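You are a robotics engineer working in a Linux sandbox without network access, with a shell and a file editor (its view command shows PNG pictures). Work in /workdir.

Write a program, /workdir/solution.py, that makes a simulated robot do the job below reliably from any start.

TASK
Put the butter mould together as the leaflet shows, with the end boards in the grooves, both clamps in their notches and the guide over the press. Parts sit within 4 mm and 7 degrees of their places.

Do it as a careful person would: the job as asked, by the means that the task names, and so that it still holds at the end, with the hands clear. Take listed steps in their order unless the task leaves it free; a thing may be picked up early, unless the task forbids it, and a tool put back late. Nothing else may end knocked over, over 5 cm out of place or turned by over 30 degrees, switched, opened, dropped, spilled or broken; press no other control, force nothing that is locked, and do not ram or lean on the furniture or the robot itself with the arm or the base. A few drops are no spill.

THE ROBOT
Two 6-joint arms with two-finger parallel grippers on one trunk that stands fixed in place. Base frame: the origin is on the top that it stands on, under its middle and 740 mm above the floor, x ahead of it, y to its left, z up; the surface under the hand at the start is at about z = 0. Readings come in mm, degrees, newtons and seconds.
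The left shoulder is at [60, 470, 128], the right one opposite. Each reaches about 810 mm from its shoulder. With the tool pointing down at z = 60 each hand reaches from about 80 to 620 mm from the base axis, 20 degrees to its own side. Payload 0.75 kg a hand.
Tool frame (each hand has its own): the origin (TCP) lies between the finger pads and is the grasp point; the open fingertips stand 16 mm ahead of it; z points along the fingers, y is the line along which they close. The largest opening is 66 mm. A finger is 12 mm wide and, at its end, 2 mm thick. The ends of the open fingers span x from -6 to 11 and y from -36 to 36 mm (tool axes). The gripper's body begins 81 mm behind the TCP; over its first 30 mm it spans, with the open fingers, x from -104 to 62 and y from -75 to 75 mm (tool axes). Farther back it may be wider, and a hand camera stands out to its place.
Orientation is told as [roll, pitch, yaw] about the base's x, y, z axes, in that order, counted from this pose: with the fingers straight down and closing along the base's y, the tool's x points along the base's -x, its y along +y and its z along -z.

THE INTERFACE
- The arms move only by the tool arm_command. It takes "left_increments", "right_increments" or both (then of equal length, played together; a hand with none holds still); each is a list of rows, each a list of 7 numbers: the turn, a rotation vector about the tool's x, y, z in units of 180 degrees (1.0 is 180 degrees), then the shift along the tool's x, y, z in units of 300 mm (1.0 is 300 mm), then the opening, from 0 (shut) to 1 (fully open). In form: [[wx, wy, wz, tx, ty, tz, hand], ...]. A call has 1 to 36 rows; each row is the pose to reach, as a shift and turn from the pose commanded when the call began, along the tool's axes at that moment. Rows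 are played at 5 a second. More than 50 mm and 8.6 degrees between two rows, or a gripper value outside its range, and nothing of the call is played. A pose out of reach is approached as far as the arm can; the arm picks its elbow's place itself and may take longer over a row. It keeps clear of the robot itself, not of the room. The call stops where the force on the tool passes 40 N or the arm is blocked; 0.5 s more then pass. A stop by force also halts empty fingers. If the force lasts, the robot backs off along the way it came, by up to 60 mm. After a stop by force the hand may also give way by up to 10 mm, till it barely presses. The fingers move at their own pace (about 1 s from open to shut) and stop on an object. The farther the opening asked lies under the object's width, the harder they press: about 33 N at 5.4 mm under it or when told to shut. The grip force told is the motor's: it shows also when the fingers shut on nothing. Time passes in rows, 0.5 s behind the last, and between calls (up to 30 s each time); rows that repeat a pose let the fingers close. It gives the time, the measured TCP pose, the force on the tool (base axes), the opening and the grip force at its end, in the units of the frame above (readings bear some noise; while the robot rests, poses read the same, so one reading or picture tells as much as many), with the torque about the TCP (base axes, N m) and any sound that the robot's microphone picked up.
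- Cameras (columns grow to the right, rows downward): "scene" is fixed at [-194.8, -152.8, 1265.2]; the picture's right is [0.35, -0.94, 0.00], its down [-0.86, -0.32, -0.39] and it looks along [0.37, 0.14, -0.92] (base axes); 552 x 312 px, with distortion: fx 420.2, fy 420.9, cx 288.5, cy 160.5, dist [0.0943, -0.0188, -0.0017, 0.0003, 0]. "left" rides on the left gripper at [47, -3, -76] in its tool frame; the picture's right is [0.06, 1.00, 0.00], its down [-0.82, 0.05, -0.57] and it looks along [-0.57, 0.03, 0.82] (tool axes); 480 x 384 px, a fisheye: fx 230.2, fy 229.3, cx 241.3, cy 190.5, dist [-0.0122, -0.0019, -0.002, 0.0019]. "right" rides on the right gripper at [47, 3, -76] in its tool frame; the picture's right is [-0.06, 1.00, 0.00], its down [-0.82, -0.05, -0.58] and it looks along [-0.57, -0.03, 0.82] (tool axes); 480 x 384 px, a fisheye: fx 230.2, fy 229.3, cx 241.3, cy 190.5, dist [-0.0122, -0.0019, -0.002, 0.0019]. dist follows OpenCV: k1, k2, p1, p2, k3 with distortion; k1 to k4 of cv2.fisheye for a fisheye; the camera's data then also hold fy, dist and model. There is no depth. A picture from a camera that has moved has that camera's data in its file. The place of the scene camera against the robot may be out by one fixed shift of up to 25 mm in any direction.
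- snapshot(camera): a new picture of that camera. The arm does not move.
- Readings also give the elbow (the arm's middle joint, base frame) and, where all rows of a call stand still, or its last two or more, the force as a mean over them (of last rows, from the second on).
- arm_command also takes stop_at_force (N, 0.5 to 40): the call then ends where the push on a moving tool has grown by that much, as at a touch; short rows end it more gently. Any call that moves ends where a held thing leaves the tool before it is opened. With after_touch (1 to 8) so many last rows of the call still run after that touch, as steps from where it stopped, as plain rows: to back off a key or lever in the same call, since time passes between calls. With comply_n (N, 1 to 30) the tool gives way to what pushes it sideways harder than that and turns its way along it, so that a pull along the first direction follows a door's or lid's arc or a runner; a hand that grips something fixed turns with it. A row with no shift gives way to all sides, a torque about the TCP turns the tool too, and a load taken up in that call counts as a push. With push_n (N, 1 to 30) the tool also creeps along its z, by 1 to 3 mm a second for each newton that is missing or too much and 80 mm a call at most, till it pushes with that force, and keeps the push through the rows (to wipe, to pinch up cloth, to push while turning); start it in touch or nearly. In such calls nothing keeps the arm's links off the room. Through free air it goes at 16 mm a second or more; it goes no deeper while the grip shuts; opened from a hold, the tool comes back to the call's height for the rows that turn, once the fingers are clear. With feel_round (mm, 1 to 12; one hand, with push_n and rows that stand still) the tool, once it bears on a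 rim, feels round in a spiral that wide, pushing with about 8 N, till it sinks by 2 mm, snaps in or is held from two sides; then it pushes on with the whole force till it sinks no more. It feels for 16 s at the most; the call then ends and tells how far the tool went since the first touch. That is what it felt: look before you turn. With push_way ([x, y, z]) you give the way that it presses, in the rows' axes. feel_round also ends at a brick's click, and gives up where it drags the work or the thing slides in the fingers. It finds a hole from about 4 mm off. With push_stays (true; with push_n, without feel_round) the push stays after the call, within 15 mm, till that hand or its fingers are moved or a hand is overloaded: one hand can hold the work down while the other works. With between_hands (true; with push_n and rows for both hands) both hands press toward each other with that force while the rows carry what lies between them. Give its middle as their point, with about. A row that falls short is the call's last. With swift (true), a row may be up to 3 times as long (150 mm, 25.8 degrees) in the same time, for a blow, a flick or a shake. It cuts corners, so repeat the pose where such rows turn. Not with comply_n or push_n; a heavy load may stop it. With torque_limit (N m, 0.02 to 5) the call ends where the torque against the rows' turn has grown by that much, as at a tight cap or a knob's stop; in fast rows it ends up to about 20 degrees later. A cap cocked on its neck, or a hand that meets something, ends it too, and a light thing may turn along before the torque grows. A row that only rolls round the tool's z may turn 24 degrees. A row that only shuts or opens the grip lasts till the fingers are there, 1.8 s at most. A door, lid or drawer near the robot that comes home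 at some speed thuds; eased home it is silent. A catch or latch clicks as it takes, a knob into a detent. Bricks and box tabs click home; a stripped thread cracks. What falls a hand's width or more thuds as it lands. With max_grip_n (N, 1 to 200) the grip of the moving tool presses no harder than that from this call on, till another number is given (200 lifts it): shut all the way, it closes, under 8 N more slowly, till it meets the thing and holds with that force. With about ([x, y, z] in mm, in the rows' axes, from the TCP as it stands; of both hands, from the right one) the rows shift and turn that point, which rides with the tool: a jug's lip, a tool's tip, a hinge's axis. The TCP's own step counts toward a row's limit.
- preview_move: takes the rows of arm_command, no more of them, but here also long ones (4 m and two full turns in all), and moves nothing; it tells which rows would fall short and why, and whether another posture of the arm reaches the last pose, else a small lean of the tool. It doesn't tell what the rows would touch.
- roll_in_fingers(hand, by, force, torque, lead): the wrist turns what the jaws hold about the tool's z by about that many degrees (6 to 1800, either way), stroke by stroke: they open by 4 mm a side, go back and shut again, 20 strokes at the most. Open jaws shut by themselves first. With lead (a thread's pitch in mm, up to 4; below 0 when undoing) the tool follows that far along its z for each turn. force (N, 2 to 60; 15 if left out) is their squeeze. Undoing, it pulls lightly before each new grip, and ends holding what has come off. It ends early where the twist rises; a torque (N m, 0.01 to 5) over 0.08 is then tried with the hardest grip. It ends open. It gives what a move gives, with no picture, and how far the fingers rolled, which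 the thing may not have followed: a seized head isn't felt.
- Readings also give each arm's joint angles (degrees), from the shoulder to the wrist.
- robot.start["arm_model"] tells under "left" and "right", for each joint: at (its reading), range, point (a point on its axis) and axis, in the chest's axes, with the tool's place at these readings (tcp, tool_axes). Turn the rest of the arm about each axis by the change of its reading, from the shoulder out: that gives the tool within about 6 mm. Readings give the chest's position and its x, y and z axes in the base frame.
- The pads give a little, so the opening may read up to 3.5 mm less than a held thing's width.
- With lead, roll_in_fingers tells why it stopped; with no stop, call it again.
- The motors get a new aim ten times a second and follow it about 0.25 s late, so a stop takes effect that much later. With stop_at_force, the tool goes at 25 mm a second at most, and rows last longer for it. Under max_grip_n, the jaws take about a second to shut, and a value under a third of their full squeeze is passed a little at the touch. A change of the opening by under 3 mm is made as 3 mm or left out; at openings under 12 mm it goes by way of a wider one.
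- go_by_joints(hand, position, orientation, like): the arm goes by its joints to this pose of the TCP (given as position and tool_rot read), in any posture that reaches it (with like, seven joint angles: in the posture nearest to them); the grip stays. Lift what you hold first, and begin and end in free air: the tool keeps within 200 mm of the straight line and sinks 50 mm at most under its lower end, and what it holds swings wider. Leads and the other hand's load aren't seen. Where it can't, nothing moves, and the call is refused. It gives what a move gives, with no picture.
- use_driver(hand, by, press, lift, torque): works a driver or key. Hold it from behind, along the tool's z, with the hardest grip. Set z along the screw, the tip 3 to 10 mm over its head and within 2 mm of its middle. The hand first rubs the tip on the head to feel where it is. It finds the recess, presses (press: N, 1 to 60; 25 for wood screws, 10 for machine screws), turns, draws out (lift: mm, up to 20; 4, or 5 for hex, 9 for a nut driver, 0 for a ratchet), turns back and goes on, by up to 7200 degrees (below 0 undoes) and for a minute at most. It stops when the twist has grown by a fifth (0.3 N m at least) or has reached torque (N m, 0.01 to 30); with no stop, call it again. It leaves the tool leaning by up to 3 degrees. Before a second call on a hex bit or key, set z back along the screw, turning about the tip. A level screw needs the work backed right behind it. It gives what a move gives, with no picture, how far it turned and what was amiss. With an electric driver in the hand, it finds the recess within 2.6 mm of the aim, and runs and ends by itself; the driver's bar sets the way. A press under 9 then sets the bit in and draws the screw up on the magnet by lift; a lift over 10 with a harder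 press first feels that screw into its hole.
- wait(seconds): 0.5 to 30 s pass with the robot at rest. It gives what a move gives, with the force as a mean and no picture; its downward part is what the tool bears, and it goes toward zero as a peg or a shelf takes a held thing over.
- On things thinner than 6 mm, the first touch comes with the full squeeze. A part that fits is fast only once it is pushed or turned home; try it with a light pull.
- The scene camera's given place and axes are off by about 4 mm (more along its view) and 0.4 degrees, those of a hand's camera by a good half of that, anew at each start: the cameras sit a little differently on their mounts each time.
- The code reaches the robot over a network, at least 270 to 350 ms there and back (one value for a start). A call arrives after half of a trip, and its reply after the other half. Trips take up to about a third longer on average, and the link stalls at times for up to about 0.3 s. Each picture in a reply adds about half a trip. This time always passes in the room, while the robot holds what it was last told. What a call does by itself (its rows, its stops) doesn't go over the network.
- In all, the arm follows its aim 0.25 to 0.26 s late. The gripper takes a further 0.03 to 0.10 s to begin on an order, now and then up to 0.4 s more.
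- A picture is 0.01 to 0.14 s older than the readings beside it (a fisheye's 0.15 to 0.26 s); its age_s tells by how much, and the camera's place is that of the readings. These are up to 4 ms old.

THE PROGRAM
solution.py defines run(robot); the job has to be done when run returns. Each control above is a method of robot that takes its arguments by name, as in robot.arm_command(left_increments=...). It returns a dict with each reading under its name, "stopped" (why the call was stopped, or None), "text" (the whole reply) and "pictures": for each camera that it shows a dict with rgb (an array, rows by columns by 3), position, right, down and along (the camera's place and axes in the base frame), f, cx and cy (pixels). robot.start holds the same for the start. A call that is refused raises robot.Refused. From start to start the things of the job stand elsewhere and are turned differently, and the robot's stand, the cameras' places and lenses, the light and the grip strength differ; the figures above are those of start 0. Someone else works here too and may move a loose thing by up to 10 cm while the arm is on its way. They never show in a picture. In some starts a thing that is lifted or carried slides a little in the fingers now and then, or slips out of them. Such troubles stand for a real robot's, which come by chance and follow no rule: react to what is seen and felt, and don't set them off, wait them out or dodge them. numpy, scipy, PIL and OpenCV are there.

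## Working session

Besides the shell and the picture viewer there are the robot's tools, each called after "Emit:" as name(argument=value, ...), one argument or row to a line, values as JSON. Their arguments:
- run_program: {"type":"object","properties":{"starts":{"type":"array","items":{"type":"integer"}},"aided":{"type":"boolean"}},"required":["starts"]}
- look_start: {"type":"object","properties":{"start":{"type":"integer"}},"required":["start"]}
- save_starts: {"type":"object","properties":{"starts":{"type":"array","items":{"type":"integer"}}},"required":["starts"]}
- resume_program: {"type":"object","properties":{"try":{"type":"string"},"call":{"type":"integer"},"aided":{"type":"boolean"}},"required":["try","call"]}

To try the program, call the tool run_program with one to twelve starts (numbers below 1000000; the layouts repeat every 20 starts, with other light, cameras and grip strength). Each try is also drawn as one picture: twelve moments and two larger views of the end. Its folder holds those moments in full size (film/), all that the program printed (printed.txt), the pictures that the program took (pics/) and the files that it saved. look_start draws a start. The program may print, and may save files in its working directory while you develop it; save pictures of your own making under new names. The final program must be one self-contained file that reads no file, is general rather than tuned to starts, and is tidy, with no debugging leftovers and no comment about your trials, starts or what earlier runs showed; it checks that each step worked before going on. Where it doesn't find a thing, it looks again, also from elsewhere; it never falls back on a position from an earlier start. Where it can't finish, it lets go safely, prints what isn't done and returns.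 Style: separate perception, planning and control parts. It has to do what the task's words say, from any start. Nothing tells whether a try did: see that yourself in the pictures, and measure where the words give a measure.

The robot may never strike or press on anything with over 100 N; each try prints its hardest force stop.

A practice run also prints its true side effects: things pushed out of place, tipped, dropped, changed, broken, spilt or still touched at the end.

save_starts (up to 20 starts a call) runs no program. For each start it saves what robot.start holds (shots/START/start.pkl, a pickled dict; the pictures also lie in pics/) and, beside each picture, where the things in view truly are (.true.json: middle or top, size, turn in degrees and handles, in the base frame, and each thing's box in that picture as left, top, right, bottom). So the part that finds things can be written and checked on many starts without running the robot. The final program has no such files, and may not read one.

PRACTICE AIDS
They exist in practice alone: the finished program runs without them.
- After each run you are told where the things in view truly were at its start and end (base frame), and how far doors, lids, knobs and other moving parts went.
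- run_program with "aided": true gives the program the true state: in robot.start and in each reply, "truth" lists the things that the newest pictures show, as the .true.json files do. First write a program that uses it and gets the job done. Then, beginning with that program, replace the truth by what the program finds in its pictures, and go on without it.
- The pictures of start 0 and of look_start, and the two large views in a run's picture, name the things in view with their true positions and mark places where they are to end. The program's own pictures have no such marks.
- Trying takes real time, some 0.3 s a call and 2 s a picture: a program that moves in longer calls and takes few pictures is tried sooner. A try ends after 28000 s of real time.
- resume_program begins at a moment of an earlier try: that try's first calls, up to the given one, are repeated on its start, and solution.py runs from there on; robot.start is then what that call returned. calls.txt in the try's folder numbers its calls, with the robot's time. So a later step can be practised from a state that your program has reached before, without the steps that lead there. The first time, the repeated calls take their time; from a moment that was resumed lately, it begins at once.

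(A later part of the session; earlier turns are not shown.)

Emit:
run_program(
  starts=[21,30,35,31,36,39],
  aided=true,
)

```text
start 21: the program ran to its end; ended at 673 s after 294 calls; force stops 0; side effects: none; picture: runs/010_start21/film.png
truly, at the start (base frame, mm): butter mould base middle [249.0, 5.0, 23.0], turned -86.0 degrees; long mould side middle [249.0, 170.0, 48.0], turned -176.0 degrees; mould end board middle [225.0, -167.0, 44.0], turned -86.0 degrees; mould clamp middle [330.0, -293.0, 19.0], turned -86.0 degrees; long mould side middle [244.0, 245.0, 48.0], turned 4.0 degrees; mould end board middle [229.0, -232.0, 44.0], turned -86.0 degrees; mould clamp middle [423.0, -231.0, 25.0], turned 12.0 degrees; butter press middle [285.0, 337.0, 55.0], turned 76.0 degrees; press guide middle [410.0, -43.0, 25.0], turned -105.0 degrees; butter mould board middle [314.0, 9.0, 12.0], turned -86.0 degrees; butter mould leaflet middle [631.0, -93.0, 133.0], turned -91.0 degrees
truly, at the end (base frame, mm): butter mould base middle [259.0, -29.0, 23.0], turned -88.0 degrees; long mould side middle [218.0, -31.0, 63.0], turned -88.0 degrees; mould end board middle [225.0, -167.0, 44.0], turned -86.0 degrees; mould clamp middle [330.0, -293.0, 19.0], turned -86.0 degrees; long mould side middle [424.0, 125.0, 18.0], turned 94.0 degrees; mould end board middle [230.0, -232.0, 44.0], turned -86.0 degrees; mould clamp middle [423.0, -232.0, 25.0], turned 12.0 degrees; butter press middle [285.0, 338.0, 55.0], turned 76.0 degrees; press guide middle [410.0, -43.0, 25.0], turned -105.0 degrees
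5 l n28 at[374.3 116.6 122.2] miss[-0.2  2.3  1.5][-0.6  0.3  0.3] F[ 1.7 -1.8  3.1] w13.3
  #276 v68 t615 l 0.2s d[ 1.  -1.2 -0.7]   |side 2 <-1:0.86 3:0.87> [-0.5  2.  -0.2] 2.5/3 hold [-4.2 -0.1 67.5] [   1.3   11.3 -179.5]
   TEXT time: 617.6 | left_position: [379.5, 122.8, 101.6] | left_tool_rot: [1.4, 13.5, -87.5] | left_wrist_force: [-1.1, 1.2, 2.7] | left_moment: [0.09, 0.19, -0.01] | left_grip_width: 0.0 | left_gripper_force: 24.5 | left_joint angles: [51.2, 32.3, 0.0, 68.1, -9.1, 89.8, -35.6] | left_elbow: [192.1, 306.0, 350.0] | right_position: [320.0, -447.8, 242.0] | right_tool_rot: [-0.9, 0.5, 1.2] | right_wrist_force: [-0.1, -0.4, -1.
Setback: the left arm was stopped: stopped in row 7 (left hand): the held thing left the tool; the commanded pose is now the measured one
    #278 opening 0 -> 0.0 f24.3 at[373.2 112.   99.3]
    #280 opening 11 -> 11.1 f0.0 at[373.6 111.5  98.8]
    #281 l n7 at[373.2 111.7 135.6] miss[-0.5  0.3 -5.2][ 0.5  0.4 -0.2] F[ 0.7 -0.6 -5.3] w11.1
== fit_part ['side']
== find_again ['side 2']
    #282 l n22 at[319.6 450.9 241.9] miss[-0.4  0.9  3.9][-0.7 -1.   0.1] F[ 7.8 -1.7  4.4] w66.0
    #284 r n19 at[202.6 -45.4 203.7] miss[-2.8  2.7 -5. ][-1.2 -0.9  0.3] F[-1.8 -8.  -1.8] w66.0
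  #285 v69 t636 r 0.4s d[0.9 1.2 0.7]  
    #286 r n19 at[ 317.8 -451.   240.6] miss[-2.2 -1.   2.6][ 1.4 -1.  -0.2] F[6.4 2.  0.9] w66.0
    #287 l n21 at[370.   45.  203.2] miss[-2.3 -0.8 -5.4][0.9 0.2 0.1] F[-9.3 12.7 -5.8] w66.0
  #288 v70 t650 l 0.3s d[-0.2 -0.9  2.4]  
    #289 l n21 at[319.5 449.9 241.3] miss[-0.5 -0.1  3.3][-0.6 -0.7  0.2] F[ 8.4 -1.1  3.3] w66.0
    #290 r n12 at[ 230.2 -279.2  211.2] miss[ 1.9  1.3 -2.6][-0.6 -0.3  0.4] F[0.2 0.6 4.3] w66.0
  #291 v71 t661 r 0.4s d[-3.   0.6 -0.3]  
    #292 r n8 at[ 371.9 -286.9  206.5] miss[-2.  -0.2 -2.3][-0.1  0.9 -0.3] F[-5.8 -3.2 -2.3] w66.0
  #293 v72 t666 r 1.1s d[ 1.2 -1.2  0.7] SIDE1 
== set_aside ['side 2']
Setback: there is no way to take the side 2
== fit_part ['side']
== set_aside ['side 2']
Setback: there is no way to take the side 2
== fit_part ['side']
== set_aside ['side 2']
Setback: there is no way to take the side 2
== fit_part ['side']
== set_aside ['side 2']
Setback: there is no way to take the side 2
== fit_part ['side']
== set_aside ['side 2']
Setback: there is no way to take the side 2
    #294 r n9 at[ 318.1 -448.1  240.4] miss[-1.9  1.9  2.4][ 0.6 -0.8 -0.1] F[6.7 1.1 0.8] w66.0
Not in place: side -y, end -x, end +x, clamp -x, clamp +x, press, guide

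start 30: the program ran to its end; ended at 1105 s after 426 calls; force stops 0; side effects: none; picture: runs/010_start30/film.png
truly, at the start (base frame, mm): butter mould base middle [233.0, -15.0, 22.0], turned 22.0 degrees; long mould side middle [289.0, 154.0, 48.0], turned 178.0 degrees; mould end board middle [231.0, -179.0, 44.0], turned -92.0 degrees; mould clamp middle [304.0, -335.0, 7.0], turned -135.0 degrees; long mould side middle [292.0, 229.0, 48.0], turned -2.0 degrees; mould end board middle [229.0, -244.0, 44.0], turned -92.0 degrees; mould clamp middle [431.0, -304.0, 25.0], turned -144.0 degrees; butter press middle [455.0, 168.0, 61.0], turned -88.0 degrees; press guide middle [441.0, 56.0, 25.0], turned 78.0 degrees; butter mould board middle [338.0, -13.0, 12.0], turned -92.0 degrees; butter mould leaflet middle [650.0, 66.0, 133.0], turned -95.0 degrees
truly, at the end (base frame, mm): butter mould base middle [260.0, -18.0, 22.0], turned -8.0 degrees; long mould side middle [267.0, 32.0, 62.0], turned 172.0 degrees; mould end board middle [201.0, -9.0, 66.0], turned -7.0 degrees; mould clamp middle [304.0, -335.0, 7.0], turned -135.0 degrees; long mould side middle [253.0, -68.0, 62.0], turned -8.0 degrees; mould end board middle [319.0, -24.0, 69.0], turned 173.0 degrees; mould clamp middle [357.0, -263.0, 30.0], turned -92.0 degrees; butter press middle [455.0, 168.0, 61.0], turned -88.0 degrees; press guide middle [442.0, 56.0, 25.0], turned 78.0 degrees
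8
    #405 r n31 at[190.4 -13.  167.2] miss[-0.2  0.7 -2.9][-0.9 -0.6  0.1] F[0.7 3.8 3.9] w12.8
  #406 v133 t1045 r 1.1s d[ 0.3  1.4 -0.3] BASE SIDE1 SIDE2 END1 END2  |base <-57:0.46 -57:0.46 -74:0.50> [0.7 4.6 1.1] 0.1/1 |clamp 2 <-4:0.66 -6:0.66> [-1.1 -0.2  0. ] 0.8/1 hold [-1.4 -0.1 43.9] [   0.3   -0.2 -180. ]
  #407 v134 t1045 r 1.4s d[ 0.  -0.1 -0.4] BASE SIDE1 SIDE2 END1 END2  |base <-58:0.45 -74:0.47 -74:0.44> [0.7 4.6 1.1] 0.1/1 |clamp 2 <-3:0.66 -5:0.67> [-1.1 -0.3  0.5] 0.8/1 hold [-1.4 -0.1 44. ] [   0.3   -0.2 -179.9]
== find_again ['base']
    #408 r n32 at[ 318.9 -449.   239.3] miss[-1.1  1.   1.3][ 1.3 -0.8 -0.1] F[7.7 1.8 3.9] w12.8
    #410 r n31 at[190.5 -11.8 165.4] miss[-0.3  1.6 -4.7][-1.1 -1.   0.3] F[-0.1  1.8  4.2] w12.8
  #411 v135 t1066 r 2.0s d[ 0.1  1.3 -0.1] BASE SIDE1 SIDE2 END1 END2  |base <-71:0.49 -73:0.49 -56:0.45> [0.9 4.8 1.1] 0.2/1 |clamp 2 <-2:0.69 -5:0.68> [-1.  -0.2  0.3] 1.4/1 hold [-1.4 -0.1 44.1] [   0.3   -0.4 -179.9]
  #412 v136 t1066 r 1.7s d[-0.  -0.2 -0.7] BASE SIDE1 SIDE2 END1 END2  |base <-72:0.50 -72:0.50 -70:0.45> [0.9 4.8 1.1] 0.2/1 |clamp 2 <-1:0.70 -3:0.71> [-1.1 -0.4 -0.4] 1.5/1 hold [-1.5 -0.1 44. ] [   0.3   -0.3 -179.8]
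== find_again ['base']
    #413 r n32 at[ 316.8 -449.2  239.3] miss[-3.2  0.8  1.3][ 1.1 -0.4 -0.2] F[7.  1.7 3.8] w12.8
Setback: the mould can't be seen well enough
    #415 opening 0 -> 12.8 f33.1 at[ 316.5 -449.5  238.9]
== put_down []
    #416 r n19 at[ 359.6 -276.1   94. ] miss[-1.7  1.6 -3.7][-0.2 -0.1 -0. ] F[1.5 1.6 3.9] w12.8
  #417 v137 t1087 r 0.3s d[0.1 0.1 0.3]   |clamp 2 <7:0.94 4:0.95> [ 2.7 -1.4  0.2] 0.4/0 hold [-1.3 -0.1 44.1] [   0.3   -0.3 -179.9]
    #418 r n6 at[ 361.1 -276.9   74.7] miss[-0.1  0.9  1. ][-0.2  0.4  0.1] F[0.7 0.4 4.6] w12.8
  #419 v138 t1090 r 0.2s d[-0.2 -0.   0. ]   |clamp 2 <7:0.94 5:0.95> [ 2.8 -1.1  0.6] 0.6/0 hold [-1.3 -0.1 44.1] [   0.3   -0.4 -179.8]
    #420 r n4 at[ 361.7 -277.4   62.3] miss[ 0.5  0.3 -0.4][ 0.1 -0.1  0.1] F[1.1 1.3 3.7] w12.8
    #421 r n5T at[ 361.3 -277.9   55.4] miss[ 0.2 -0.2  2.7][ 0.1 -0.3 -0.1] F[ 0.5  0.7 12.2] w12.8
    #423 opening 24 -> 23.8 f0.0 at[ 361.4 -278.    55.5]
    #424 r n7 at[ 359.3 -279.1   95.8] miss[-2.1 -1.1 -1.7][-0.1  0.3  0.3] F[ 0.1  0.6 -6.7] w23.8
  #425 v139 t1100 r 0.3s d[0.1 0.3 0. ]   |clamp 2 <13:1.00 10:1.00> [ 2.4 -0.3  0.1] 0.5/0
    #426 r n13 at[ 319.3 -451.3  239.9] miss[-0.7 -1.3  1.9][ 0.2 -1.  -0.4] F[5.7 1.6 2.4] w66.0
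Not in place: clamp -x, clamp +x, press, guide

start 35: the program ran to its end; ended at 1332 s after 548 calls; force stops 0; side effects: none; picture: runs/010_start35/film.png
truly, at the start (base frame, mm): butter mould base middle [227.0, 9.0, 22.0], turned 7.0 degrees; long mould side middle [290.0, 160.0, 48.0], turned 180.0 degrees; mould end board middle [245.0, -175.0, 44.0], turned -90.0 degrees; mould clamp middle [309.0, -315.0, 19.0], turned 78.0 degrees; long mould side middle [290.0, 235.0, 48.0], turned 0.0 degrees; mould end board middle [245.0, -240.0, 44.0], turned -90.0 degrees; mould clamp middle [159.0, -178.0, 19.0], turned 162.0 degrees; butter press middle [437.0, 276.0, 60.0], turned 88.0 degrees; press guide middle [452.0, -39.0, 25.0], turned 16.0 degrees; butter mould board middle [345.0, -5.0, 12.0], turned -90.0 degrees; butter mould leaflet middle [639.0, 28.0, 133.0], turned -86.0 degrees
truly, at the end (base frame, mm): butter mould base middle [269.0, 7.0, 22.0], turned 4.0 degrees; long mould side middle [261.0, 91.0, 34.0], turned -174.0 degrees; mould end board middle [170.0, 4.0, 38.0], turned -177.0 degrees; mould clamp middle [375.0, -255.0, 30.0], turned 90.0 degrees; long mould side middle [271.0, -42.0, 62.0], turned 4.0 degrees; mould end board middle [311.0, 7.0, 67.0], turned -154.0 degrees; mould clamp middle [345.0, 7.0, 80.0], turned -176.0 degrees; butter press middle [437.0, 278.0, 59.0], turned 89.0 degrees; press guide middle [452.0, -39.0, 25.0], turned 16.0 degrees
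  6.3 -0.1]
== find_again ['base']
    #520 r n36 at[ 317.8 -446.2  238.9] miss[-2.2  3.8  0.9][ 0.4 -1.  -0.2] F[5.1 1.2 2.4] w13.0
    #522 l n19 at[243.7  56.9 229. ] miss[-5.5 -2.2 -3.3][ 0.9 -0.7 -0.3] F[-2.8  9.4 -3.9] w66.0
  #523 v170 t1262 l 1.7s d[ 0.3  0.8 -0.7] SIDE1 SIDE2 END1 END2 CLAMP1 CLAMP2 
    #524 l n3 at[236.2  44.1 207.8] miss[-0.9 -1.6 -1.1][-0.1 -0.1  0.1] F[ 1.9 -2.6  3.7] w66.0
  #525 v171 t1266 l 2.2s d[-0.4  0.3 -0.1] SIDE1 SIDE2 END1 END2 CLAMP1 CLAMP2 
    #526 l n7 at[382.3  68.2 195.3] miss[-1.   2.2 -2. ][0.1 0.7 0.1] F[-6.6  7.7 -2.6] w66.0
  #527 v172 t1271 l 1.9s d[-1.5  0.1  1.6] SIDE1 SIDE2 END1 END2 CLAMP1 
    #528 l n9 at[ 214.7 -129.6  157.4] miss[-2.7 -2.2  0.3][ 0.2 -0.7 -0.4] F[-3.8 10.1 -2.8] w66.0
  #529 v173 t1279 l 0.1s d[-1.8 -0.4  1. ]  
    #530 l n11 at[ 371.5 -137.5  156.2] miss[ 2.9  1.5 -0.9][0.1 0.3 0.2] F[-9.4 16.5 -2.9] w66.0
  #531 v174 t1284 l 0.1s d[-0.3 -0.1  0.3]  
    #532 l n24 at[249.7 279.3 218.9] miss[0.9 0.  5.1][-1.5 -1.1 -0.3] F[ 5.2 -5.3  2.7] w66.0
  #533 v175 t1292 l 1.8s d[-1.  -0.6  0.8] SIDE1 END2 CLAMP1 
    #534 l n8 at[393.8 294.8 200.8] miss[-0.3  1.5 -7.9][0.  1.6 0.5] F[-7.1  3.  -2.1] w66.0
  #535 v176 t1300 l 1.7s d[-0.1 -0.2 -0.5] SIDE1 END2 
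Setback: the base can't be found
    #536 opening 0 -> 13.0 f21.1 at[ 316.6 -446.9  239.5]
== put_down []
    #537 l n9 at[320.3 451.2 240.7] miss[0.3 1.2 2.7][-0.4 -0.9 -0.1] F[ 6.3 -1.3  3.1] w66.0
    #538 r n22 at[ 378.1 -251.8   94.5] miss[ 1.8 -2.9 -4. ][-0.4  0.6 -0. ] F[0.5 0.4 3. ] w13.0
  #539 v177 t1315 r 0.2s d[-0.4 -0.8 -0.1]   |clamp 2 <4:0.93 2:0.93> [ 0.4 -0.9 -0.9] 0.9/1 hold [ 1.3  0.1 45.3] [ 0.1  6.1 -0.3]
    #540 r n6 at[ 375.2 -250.1   73.8] miss[-0.7 -1.3 -0.7][-0.2  0.3 -0. ] F[ 0.2 -0.4  3.1] w13.0
  #541 v178 t1318 r 0.3s d[-0.2  0.  -0.2]   |clamp 2 <8:0.95 6:0.95> [ 1.  -0.3 -0.8] 0.4/1 hold [ 1.3  0.  45.4] [ 0.1  6.3 -0.4]
    #542 r n3 at[ 375.6 -247.5   64.3] miss[-0.3  1.4  0.8][ 0.2 -0.2  0.2] F[ 0.5 -0.2  3.7] w13.0
    #543 r n6T at[ 377.1 -249.2   55. ] miss[ 1.1 -0.2  1.4][ 0.2 -0.2 -0.3] F[-0.4  0.5  9.4] w13.0
    #545 opening 24 -> 24.0 f0.1 at[ 377.3 -249.2   55.2]
    #546 r n6 at[ 376.6 -249.7   96.1] miss[-0.6 -0.5 -1.1][ 0.3 -0.   0. ] F[ 1.6  0.9 -4.7] w24.0
  #547 v179 t1327 r 0.2s d[ 0.  -0.1  0.3]   |clamp 2 <14:1.00 11:1.00> [ 1.2 -0.3 -1.3] 0.2/0
    #548 r n15 at[ 318.7 -448.7  242.4] miss[-1.3  1.3  4.4][ 0.3 -1.  -0. ] F[5.2 0.8 1.7] w65.8
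Not in place: clamp -x, press, guide

start 31: the program ran to its end; ended at 706 s after 322 calls; force stops 0; side effects: none; picture: runs/010_start31/film.png
truly, at the start (base frame, mm): butter mould base middle [195.0, -73.0, 21.0], turned -10.0 degrees; long mould side middle [294.0, 157.0, 48.0], turned 179.0 degrees; mould end board middle [242.0, -177.0, 44.0], turned -91.0 degrees; mould clamp middle [229.0, 57.0, 25.0], turned -108.0 degrees; long mould side middle [296.0, 232.0, 48.0], turned -1.0 degrees; mould end board middle [241.0, -242.0, 44.0], turned -91.0 degrees; mould clamp middle [462.0, -150.0, 30.0], turned -179.0 degrees; butter press middle [440.0, 177.0, 61.0], turned -81.0 degrees; press guide middle [396.0, -2.0, 25.0], turned -30.0 degrees; butter mould board middle [346.0, -9.0, 12.0], turned -91.0 degrees; butter mould leaflet middle [660.0, -20.0, 133.0], turned -101.0 degrees
truly, at the end (base frame, mm): butter mould base middle [264.0, -26.0, 22.0], turned 1.0 degrees; long mould side middle [263.0, 16.0, 62.0], turned -179.0 degrees; mould end board middle [203.0, -26.0, 66.0], turned 1.0 degrees; mould clamp middle [186.0, -26.0, 89.0], turned -179.0 degrees; long mould side middle [264.0, -68.0, 62.0], turned 1.0 degrees; mould end board middle [324.0, -24.0, 67.0], turned 1.0 degrees; mould clamp middle [340.0, -24.0, 91.0], turned -179.0 degrees; butter press middle [263.0, -27.0, 84.0], turned 1.0 degrees; press guide middle [263.0, -26.0, 101.0], turned 1.0 degrees
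2 0.9][ 0.  -0.3  0.1] F[ 4.5  9.7 -0.9] w46.8
    #305 r n1 at[260.3 -25.5 157.4] miss[ 0.7 -0.1 -0.1][-0.   0.2  0.1] F[ 6.  11.6  0.6] w46.8
   -- line_up (35.0,) None off [-0.2 -0.6 39.9] ends [-0.2 -0.8 39.9] [-0.2 -0.5 39.8]
    #306 r n8T at[259.8 -25.2 140.8] miss[ 0.   0.2 -1.3][ 0.  -0.2 -0.2] F[1.9 3.8 3.3] w46.8
   -- pass_gate (35.0,) True off [ 0.2 -0.1 23.2] ends [ 0.2  0.1 23.2] [ 0.2 -0.3 23.2]
  #307 v95 t677 r 1.1s d[ 0.5 -1.2 -0.3] PRESS  |base <None> [-0.6 -0.  -0.1] 0.9/1 |guide <9:0.89 8:0.89> [-0.6 -0.6 -0.2] 1.2/1 hold [-1.3 -0.  30.7] [ 0.4  0.5 -0.6]
    #308 r n1 at[259.4 -25.4 140. ] miss[-0.4 -0.1  1.9][ 0.1 -0.2 -0.1] F[-1.  -2.2  1. ] w46.8
  #309 v96 t680 r 1.0s d[ 0.8 -1.3 -0.3] PRESS  |base <None> [-0.5 -0.  -0.1] 0.9/1 |guide <9:0.87 6:0.87> [-0.8 -0.1 -0. ] 1.0/1 hold [-1.3  0.  30.7] [ 0.4  0.3 -0.6]
    #310 r n1 at[260.  -24.6 139.2] miss[0.  0.8 1.1][ 0.1 -0.2 -0.1] F[0.8 2.1 2.8] w46.8
  #311 v97 t683 r 0.8s d[ 0.7 -1.3 -0. ] PRESS  |base <None> [-0.4 -0.  -0.1] 0.9/1 |guide <8:0.86 6:0.86> [-0.2 -0.2  0.4] 1.1/1 hold [-1.3  0.  30.7] [ 0.4  0.4 -0.6]
    #312 r n1 at[259.9 -24.9 138.6] miss[-0.2  0.6  1. ][ 0.1 -0.1 -0.1] F[0.5 0.1 2.8] w46.8
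  #313 v98 t685 r 1.0s d[ 0.7 -1.3 -0.1] PRESS  |base <None> [-0.4 -0.  -0.1] 0.9/1 |guide <9:0.87 6:0.87> [-0.4 -0.4 -0.2] 1.0/1 hold [-1.3  0.  30.7] [ 0.3  0.3 -0.6]
   -- line_up (12.0,) None off [-0.6 -0.5 20.9] ends [-0.6 -0.5 20.8] [-0.6 -0.5 20.9]
    #314 r n10T at[260.1 -25.9 118.9] miss[-0.3 -0.5 -0.3][-0.  -0.1  0.1] F[0.6 2.  2.5] w46.8
   -- pass_gate (12.0,) True off [-0.5  0.3  1.2] ends [-0.5  0.3  1.2] [-0.5  0.4  1.2]
    #315 r n2T at[259.9 -24.3 117.9] miss[-0.5  1.1  3.3][ 0.5 -0.2  0.1] F[ 2.5  7.3 13.3] w46.8
  #316 v99 t691 r 1.1s d[ 0.6 -1.5 -0.2]   |base <None> [-0.6  0.6 -0.1] 0.9/1 |guide <5:0.84 5:0.90> [-0.4 -0.9  0.2] 1.4/1 hold [-1.3 -0.  30.5] [ 0.5  0.3 -0.6]
   -- push_home () True off [-0.7 -0.3  0.3] ends [-0.7 -0.5 -0.4] [-0.7 -0.2  1. ]
    #318 opening 58 -> 57.8 f0.0 at[259.9 -25.5 117.7]
    #319 r n6 at[259.2 -27.8 154.8] miss[-0.8 -2.4 -4.9][-0.4  0.1 -0. ] F[ 0.8  2.  -4.7] w57.8
    #320 r n2 at[259.1 -27.7 169. ] miss[-0.1  0.1 -0.8][-0.1  0.1  0. ] F[ 0.6  1.  -5.2] w65.8
  #321 v100 t699 r 1.1s d[ 0.5 -1.4  0.1]   |base <-5:0.87 -5:0.86> [-0.3 -1.  -0.1] 0.9/1
guide: 0.7 mm and 0.1 degrees from its seat
    #322 r n22 at[ 317.9 -449.2  241.9] miss[-2.1  0.8  3.9][ 1.3 -1.   0. ] F[6.9 1.2 4.5] w65.8
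The mould is put together.

start 36: the program ran to its end; ended at 1601 s after 848 calls; force stops 0; side effects: none; picture: runs/010_start36/film.png
truly, at the start (base frame, mm): butter mould base middle [244.0, 50.0, 23.0], turned 58.0 degrees; long mould side middle [282.0, 207.0, 48.0], turned 178.0 degrees; mould end board middle [228.0, -127.0, 44.0], turned -92.0 degrees; mould clamp middle [339.0, -244.0, 25.0], turned -143.0 degrees; long mould side middle [285.0, 282.0, 48.0], turned -2.0 degrees; mould end board middle [226.0, -192.0, 44.0], turned -92.0 degrees; mould clamp middle [223.0, -262.0, 14.0], turned 61.0 degrees; butter press middle [473.0, 329.0, 58.0], turned -157.0 degrees; press guide middle [408.0, 93.0, 25.0], turned 177.0 degrees; butter mould board middle [333.0, 40.0, 12.0], turned -92.0 degrees; butter mould leaflet middle [663.0, -6.0, 133.0], turned -100.0 degrees
truly, at the end (base frame, mm): butter mould base middle [277.0, 4.0, 23.0], turned 18.0 degrees; long mould side middle [264.0, 43.0, 63.0], turned -162.0 degrees; mould end board middle [221.0, -16.0, 68.0], turned 18.0 degrees; mould clamp middle [204.0, -20.0, 91.0], turned 18.0 degrees; long mould side middle [291.0, -36.0, 63.0], turned 18.0 degrees; mould end board middle [335.0, 22.0, 68.0], turned 18.0 degrees; mould clamp middle [351.0, 28.0, 91.0], turned 18.0 degrees; butter press middle [280.0, 3.0, 85.0], turned -162.0 degrees; press guide middle [281.0, 4.0, 102.0], turned -162.0 degrees
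5.9 155.1] miss[ 0.5  0.3 -2. ][0.4 0.1 0.1] F[ 1.7 -2.6  4. ] w46.8
  #832 v236 t1568 l 0.8s d[ 1.  -0.5 -0.1] PRESS  |base <None> [-0.7 -0.4 -0. ] 0.7/0 |guide <5:0.83 3:0.83> [-0.4 -0.5  0.3] 0.6/0 hold [ 1.   0.3 28.7] [  1.5  -5.5 179.9]
    #833 l n1 at[276.6  -6.2 154.9] miss[ 0.  -0.1 -1.7][0.1 0.1 0.1] F[  7.6 -15.    1.7] w46.8
  #834 v237 t1571 l 0.9s d[ 1.  -0.5 -0. ] PRESS  |base <None> [-0.8 -0.2 -0.1] 0.7/0 |guide <6:0.84 4:0.84> [ 0.1 -0.8  0.2] 0.6/0 hold [ 1.   0.3 28.7] [  1.4  -5.6 179.9]
   -- line_up (35.0,) None off [-0.8 -0.7 38.3] ends [-0.8 -0.8 37.9] [-0.8 -0.6 38.6]
    #835 l n7T at[276.   -7.1 141.3] miss[-0.5 -1.   0.2][0.3 0.  0.1] F[ 1.7 -2.4  3.8] w46.8
   -- pass_gate (35.0,) True off [-0.7  0.7 24.6] ends [-0.7  0.6 24.4] [-0.7  0.9 24.9]
  #836 v238 t1574 l 1.0s d[ 0.8 -0.6 -0.3] PRESS  |base <None> [-0.8 -0.1 -0.1] 0.7/0 |guide <6:0.84 4:0.84> [-0.7  0.1  0.2] 0.5/0 hold [ 1.   0.2 28.7] [  1.2  -5.6 180. ]
    #837 l n2 at[275.4  -7.2 138.4] miss[-0.9 -1.1  1.3][0.1 0.1 0.1] F[  5.6 -13.6   1.8] w46.8
    #838 l n2 at[275.9  -6.3 135.8] miss[-0.4 -0.2  0.2][ 0.1  0.2 -0. ] F[  6.3 -13.4   1.6] w46.8
  #839 v239 t1579 l 1.2s d[ 0.8 -0.9 -0.2] PRESS  |base <None> [-0.9 -0.1 -0.1] 0.7/0 |guide <5:0.84 3:0.84> [-0.9 -0.3 -0.1] 1.0/0 hold [ 1.   0.2 28.7] [  1.5  -5.5 180. ]
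   -- line_up (12.0,) None off [-1.1  0.1 19. ] ends [-1.1  0.2 18.9] [-1.1  0.  19.1]
    #840 l n9T at[276.8  -6.5 117.3] miss[ 0.7 -0.2 -0.8][-0.1  0.  -0.1] F[ 1.1 -2.5  4.9] w46.8
   -- pass_gate (12.0,) True off [-0.4 -0.6  0.7] ends [-0.4 -0.5  0.8] [-0.4 -0.7  0.6]
    #841 l n1T at[276.9  -7.7 116.9] miss[ 0.8 -1.3  3.3][-0.5 -0.2 -0.2] F[ 2.3 -6.8 12.8] w46.8
  #842 v240 t1584 l 2.2s d[ 0.9 -0.6 -0. ] PRESS  |base <-30:0.72 -32:0.73 -28:0.73> [-1.3  1.3 -0.3] 0.8/0 |guide <-3:0.77 -3:0.77> [-0.8 -0.5  0.1] 0.6/0 hold [ 1.   0.2 28.8] [  1.3  -6.  179.9]
   -- push_home () True off [-2.1 -1.   0.4] ends [-2.1 -1.1  0.2] [-2.1 -0.9  0.7]
    #844 opening 58 -> 58.0 f0.1 at[277.5  -6.8 117. ]
    #845 l n7 at[276.9  -5.8 155.9] miss[-0.6  1.  -3.1][0.4 0.2 0.1] F[-0.6 -0.2 -5. ] w58.0
    #846 l n2 at[276.7  -5.6 169.2] miss[-0.2  0.3 -1.7][-0.  0. -0.] F[ 0.7 -0.7 -5.7] w66.0
  #847 v241 t1593 l 1.4s d[ 1.2 -1.3  0.4] END1 PRESS  |base <-24:0.81 -25:0.81> [-0.7  1.3 -0.4] 0.5/0
guide: 4.0 mm and 0.5 degrees from its seat
    #848 l n23 at[318.9 450.6 242.5] miss[-1.1  0.6  4.5][-1.3 -1.7 -0. ] F[ 7.4 -0.2  3.4] w66.0
The mould is put together.

start 39: the program ran to its end; ended at 2398 s after 836 calls; force stops 0; side effects: none; picture: runs/010_start39/film.png
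truly, at the start (base frame, mm): butter mould base middle [199.0, -1.0, 22.0], turned -51.0 degrees; long mould side middle [290.0, 160.0, 48.0], turned 180.0 degrees; mould end board middle [245.0, -175.0, 44.0], turned -90.0 degrees; mould clamp middle [492.0, -219.0, 30.0], turned 170.0 degrees; long mould side middle [290.0, 235.0, 48.0], turned 0.0 degrees; mould end board middle [245.0, -240.0, 44.0], turned -90.0 degrees; mould clamp middle [151.0, -237.0, 19.0], turned -22.0 degrees; butter press middle [455.0, 180.0, 61.0], turned -86.0 degrees; press guide middle [429.0, -105.0, 25.0], turned -104.0 degrees; butter mould board middle [345.0, -5.0, 12.0], turned -90.0 degrees; butter mould leaflet middle [658.0, 36.0, 133.0], turned -87.0 degrees
truly, at the end (base frame, mm): butter mould base middle [232.0, -9.0, 19.0], turned -71.0 degrees; long mould side middle [360.0, 144.0, 48.0], turned 176.0 degrees; mould end board middle [290.0, -186.0, 44.0], turned -95.0 degrees; mould clamp middle [532.0, -249.0, 30.0], turned 165.0 degrees; long mould side middle [365.0, 219.0, 48.0], turned -4.0 degrees; mould end board middle [284.0, -251.0, 44.0], turned -95.0 degrees; mould clamp middle [151.0, -237.0, 19.0], turned -22.0 degrees; butter press middle [526.0, 153.0, 61.0], turned -90.0 degrees; press guide middle [478.0, -130.0, 25.0], turned -109.0 degrees
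l n5 at[178.2 -34.5  41.8] miss[ 1.3 -0.6  2.5][ 0.1 -0.2  0.1] F[ 0.9 -1.3  2.9] w30.0
    #811 l n1 at[178.4 -33.7  40.1] miss[1.4 0.2 0.7][ 0.2 -0.1  0. ] F[ 0.4 -1.8  4.2] w30.0
    #812 l n1 at[176.4 -33.4  38. ] miss[-0.6  0.5 -1.4][0.  0.3 0.1] F[ 1.6 -2.3  2.4] w30.0
    #813 opening 0 -> 18.2 f33.2 at[177.7 -33.2  37.4]
    #814 l n11T at[174.9 -29.4  40.1] miss[-25.6  -5.4  -3.5][-0.2  1.   2.6] F[-8.2 -1.   0. ] w19.4
    #815 l n8T at[174.6 -29.1  40.3] miss[-37.9  -9.3  -3.3][-0.2  1.4  1.8] F[-10.9  -3.5   1.7] w20.1
    #816 l n11T at[174.7 -29.   40.2] miss[-49.8 -13.2  -3.5][-0.3  1.9  0.8] F[-13.4  -4.4  -1.1] w20.5
    #818 opening 29 -> 28.9 f0.0 at[173.7 -28.7  40. ]
    #819 l n6 at[169.7 -27.3  80.2] miss[-4.   1.5 -1.8][-0.2  0.2  0.2] F[ 0.9 -0.8 -5.9] w28.9
    #820 l n28 at[320.4 451.1 243.8] miss[0.4 1.1 5.8][-1.3 -0.7 -0. ] F[ 6.7 -0.6  3.3] w65.7
    #821 r n19 at[244.1 -60.5 206. ] miss[-1.1 -1.  -7.1][-1.5 -0.2  0.3] F[-2.  -5.8 -2.4] w66.1
  #822 v149 t2357 r 0.9s d[-1.  -0.7 -0.4] MAT SIDE1 SIDE2 CLAMP2 PRESS GUIDE  |base <-1:0.93 2:0.95> [-1.8 -0.7  2.7] 3.1/5
== move_base []
    #823 r n18 at[ 320.8 -449.1  243.4] miss[0.8 0.9 5.4][ 0.9 -1.1 -0.4] F[6.5 2.  3.6] w66.1
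    #824 l n28 at[164.8 -30.7  84.9] miss[-8.1 -0.4 -4.7][ 0.5 -1.  -0.6] F[ 0.2 -2.3  3. ] w65.7
  #825 v150 t2370 l 0.7s d[-0.8  0.5 -0.3] MAT END1 END2  |base <17:0.94 15:0.95> [-1.9 -0.6  2.5] 3.5/5
== slide_base []
== take ['base']
    #826 l n3 at[171.8 -29.8  67.3] miss[-0.9  0.5 -0.6][ 0.3 -0.1 -0.1] F[ 1.  -0.9  3. ] w29.6
  #827 v151 t2372 l 0.5s d[-0.8  0.2 -0.4] MAT END1 END2  |base <20:0.95 18:0.95> [-1.7 -0.6  2.5] 3.6/5
    #828 l n5 at[174.2 -31.5  38.9] miss[ 1.4 -1.2 -0.2][ 0.1  0.1 -0.1] F[ 0.2 -1.9  3.6] w29.6
    #829 opening 0 -> 18.2 f32.7 at[174.  -31.4  38.4]
    #830 l n11T at[176.5 -34.   42.5] miss[-20.6   0.   -2.2][0.8 0.8 2.7] F[-10.4  13.2  -0.9] w19.8
    #831 l n7T at[181.  -38.   43.3] miss[-28.1  -4.   -1.5][0.4 1.2 2.8] F[-10.7   9.9   0.1] w20.9
    #832 l n9T at[183.6 -39.9  44. ] miss[-37.5  -9.1  -0.7][-0.1  1.3  2.1] F[-13.    8.4  -0.1] w21.7
    #834 opening 30 -> 30.0 f0.1 at[184.1 -39.5  44.6]
    #835 l n7 at[184.1 -38.6  84.3] miss[-0.1  0.9 -2.3][0.3 0.  0.2] F[ 0.9 -2.9 -4.8] w30.0
Setback: the base can't be brought to a good place
    #836 l n29 at[319.3 450.2 240.6] miss[-0.7  0.2  2.6][-1.4 -0.8  0.1] F[ 6.9 -1.   3.2] w65.7
Not in place: side -y, side +y, end -x, end +x, clamp -x, clamp +x, press, guide
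```

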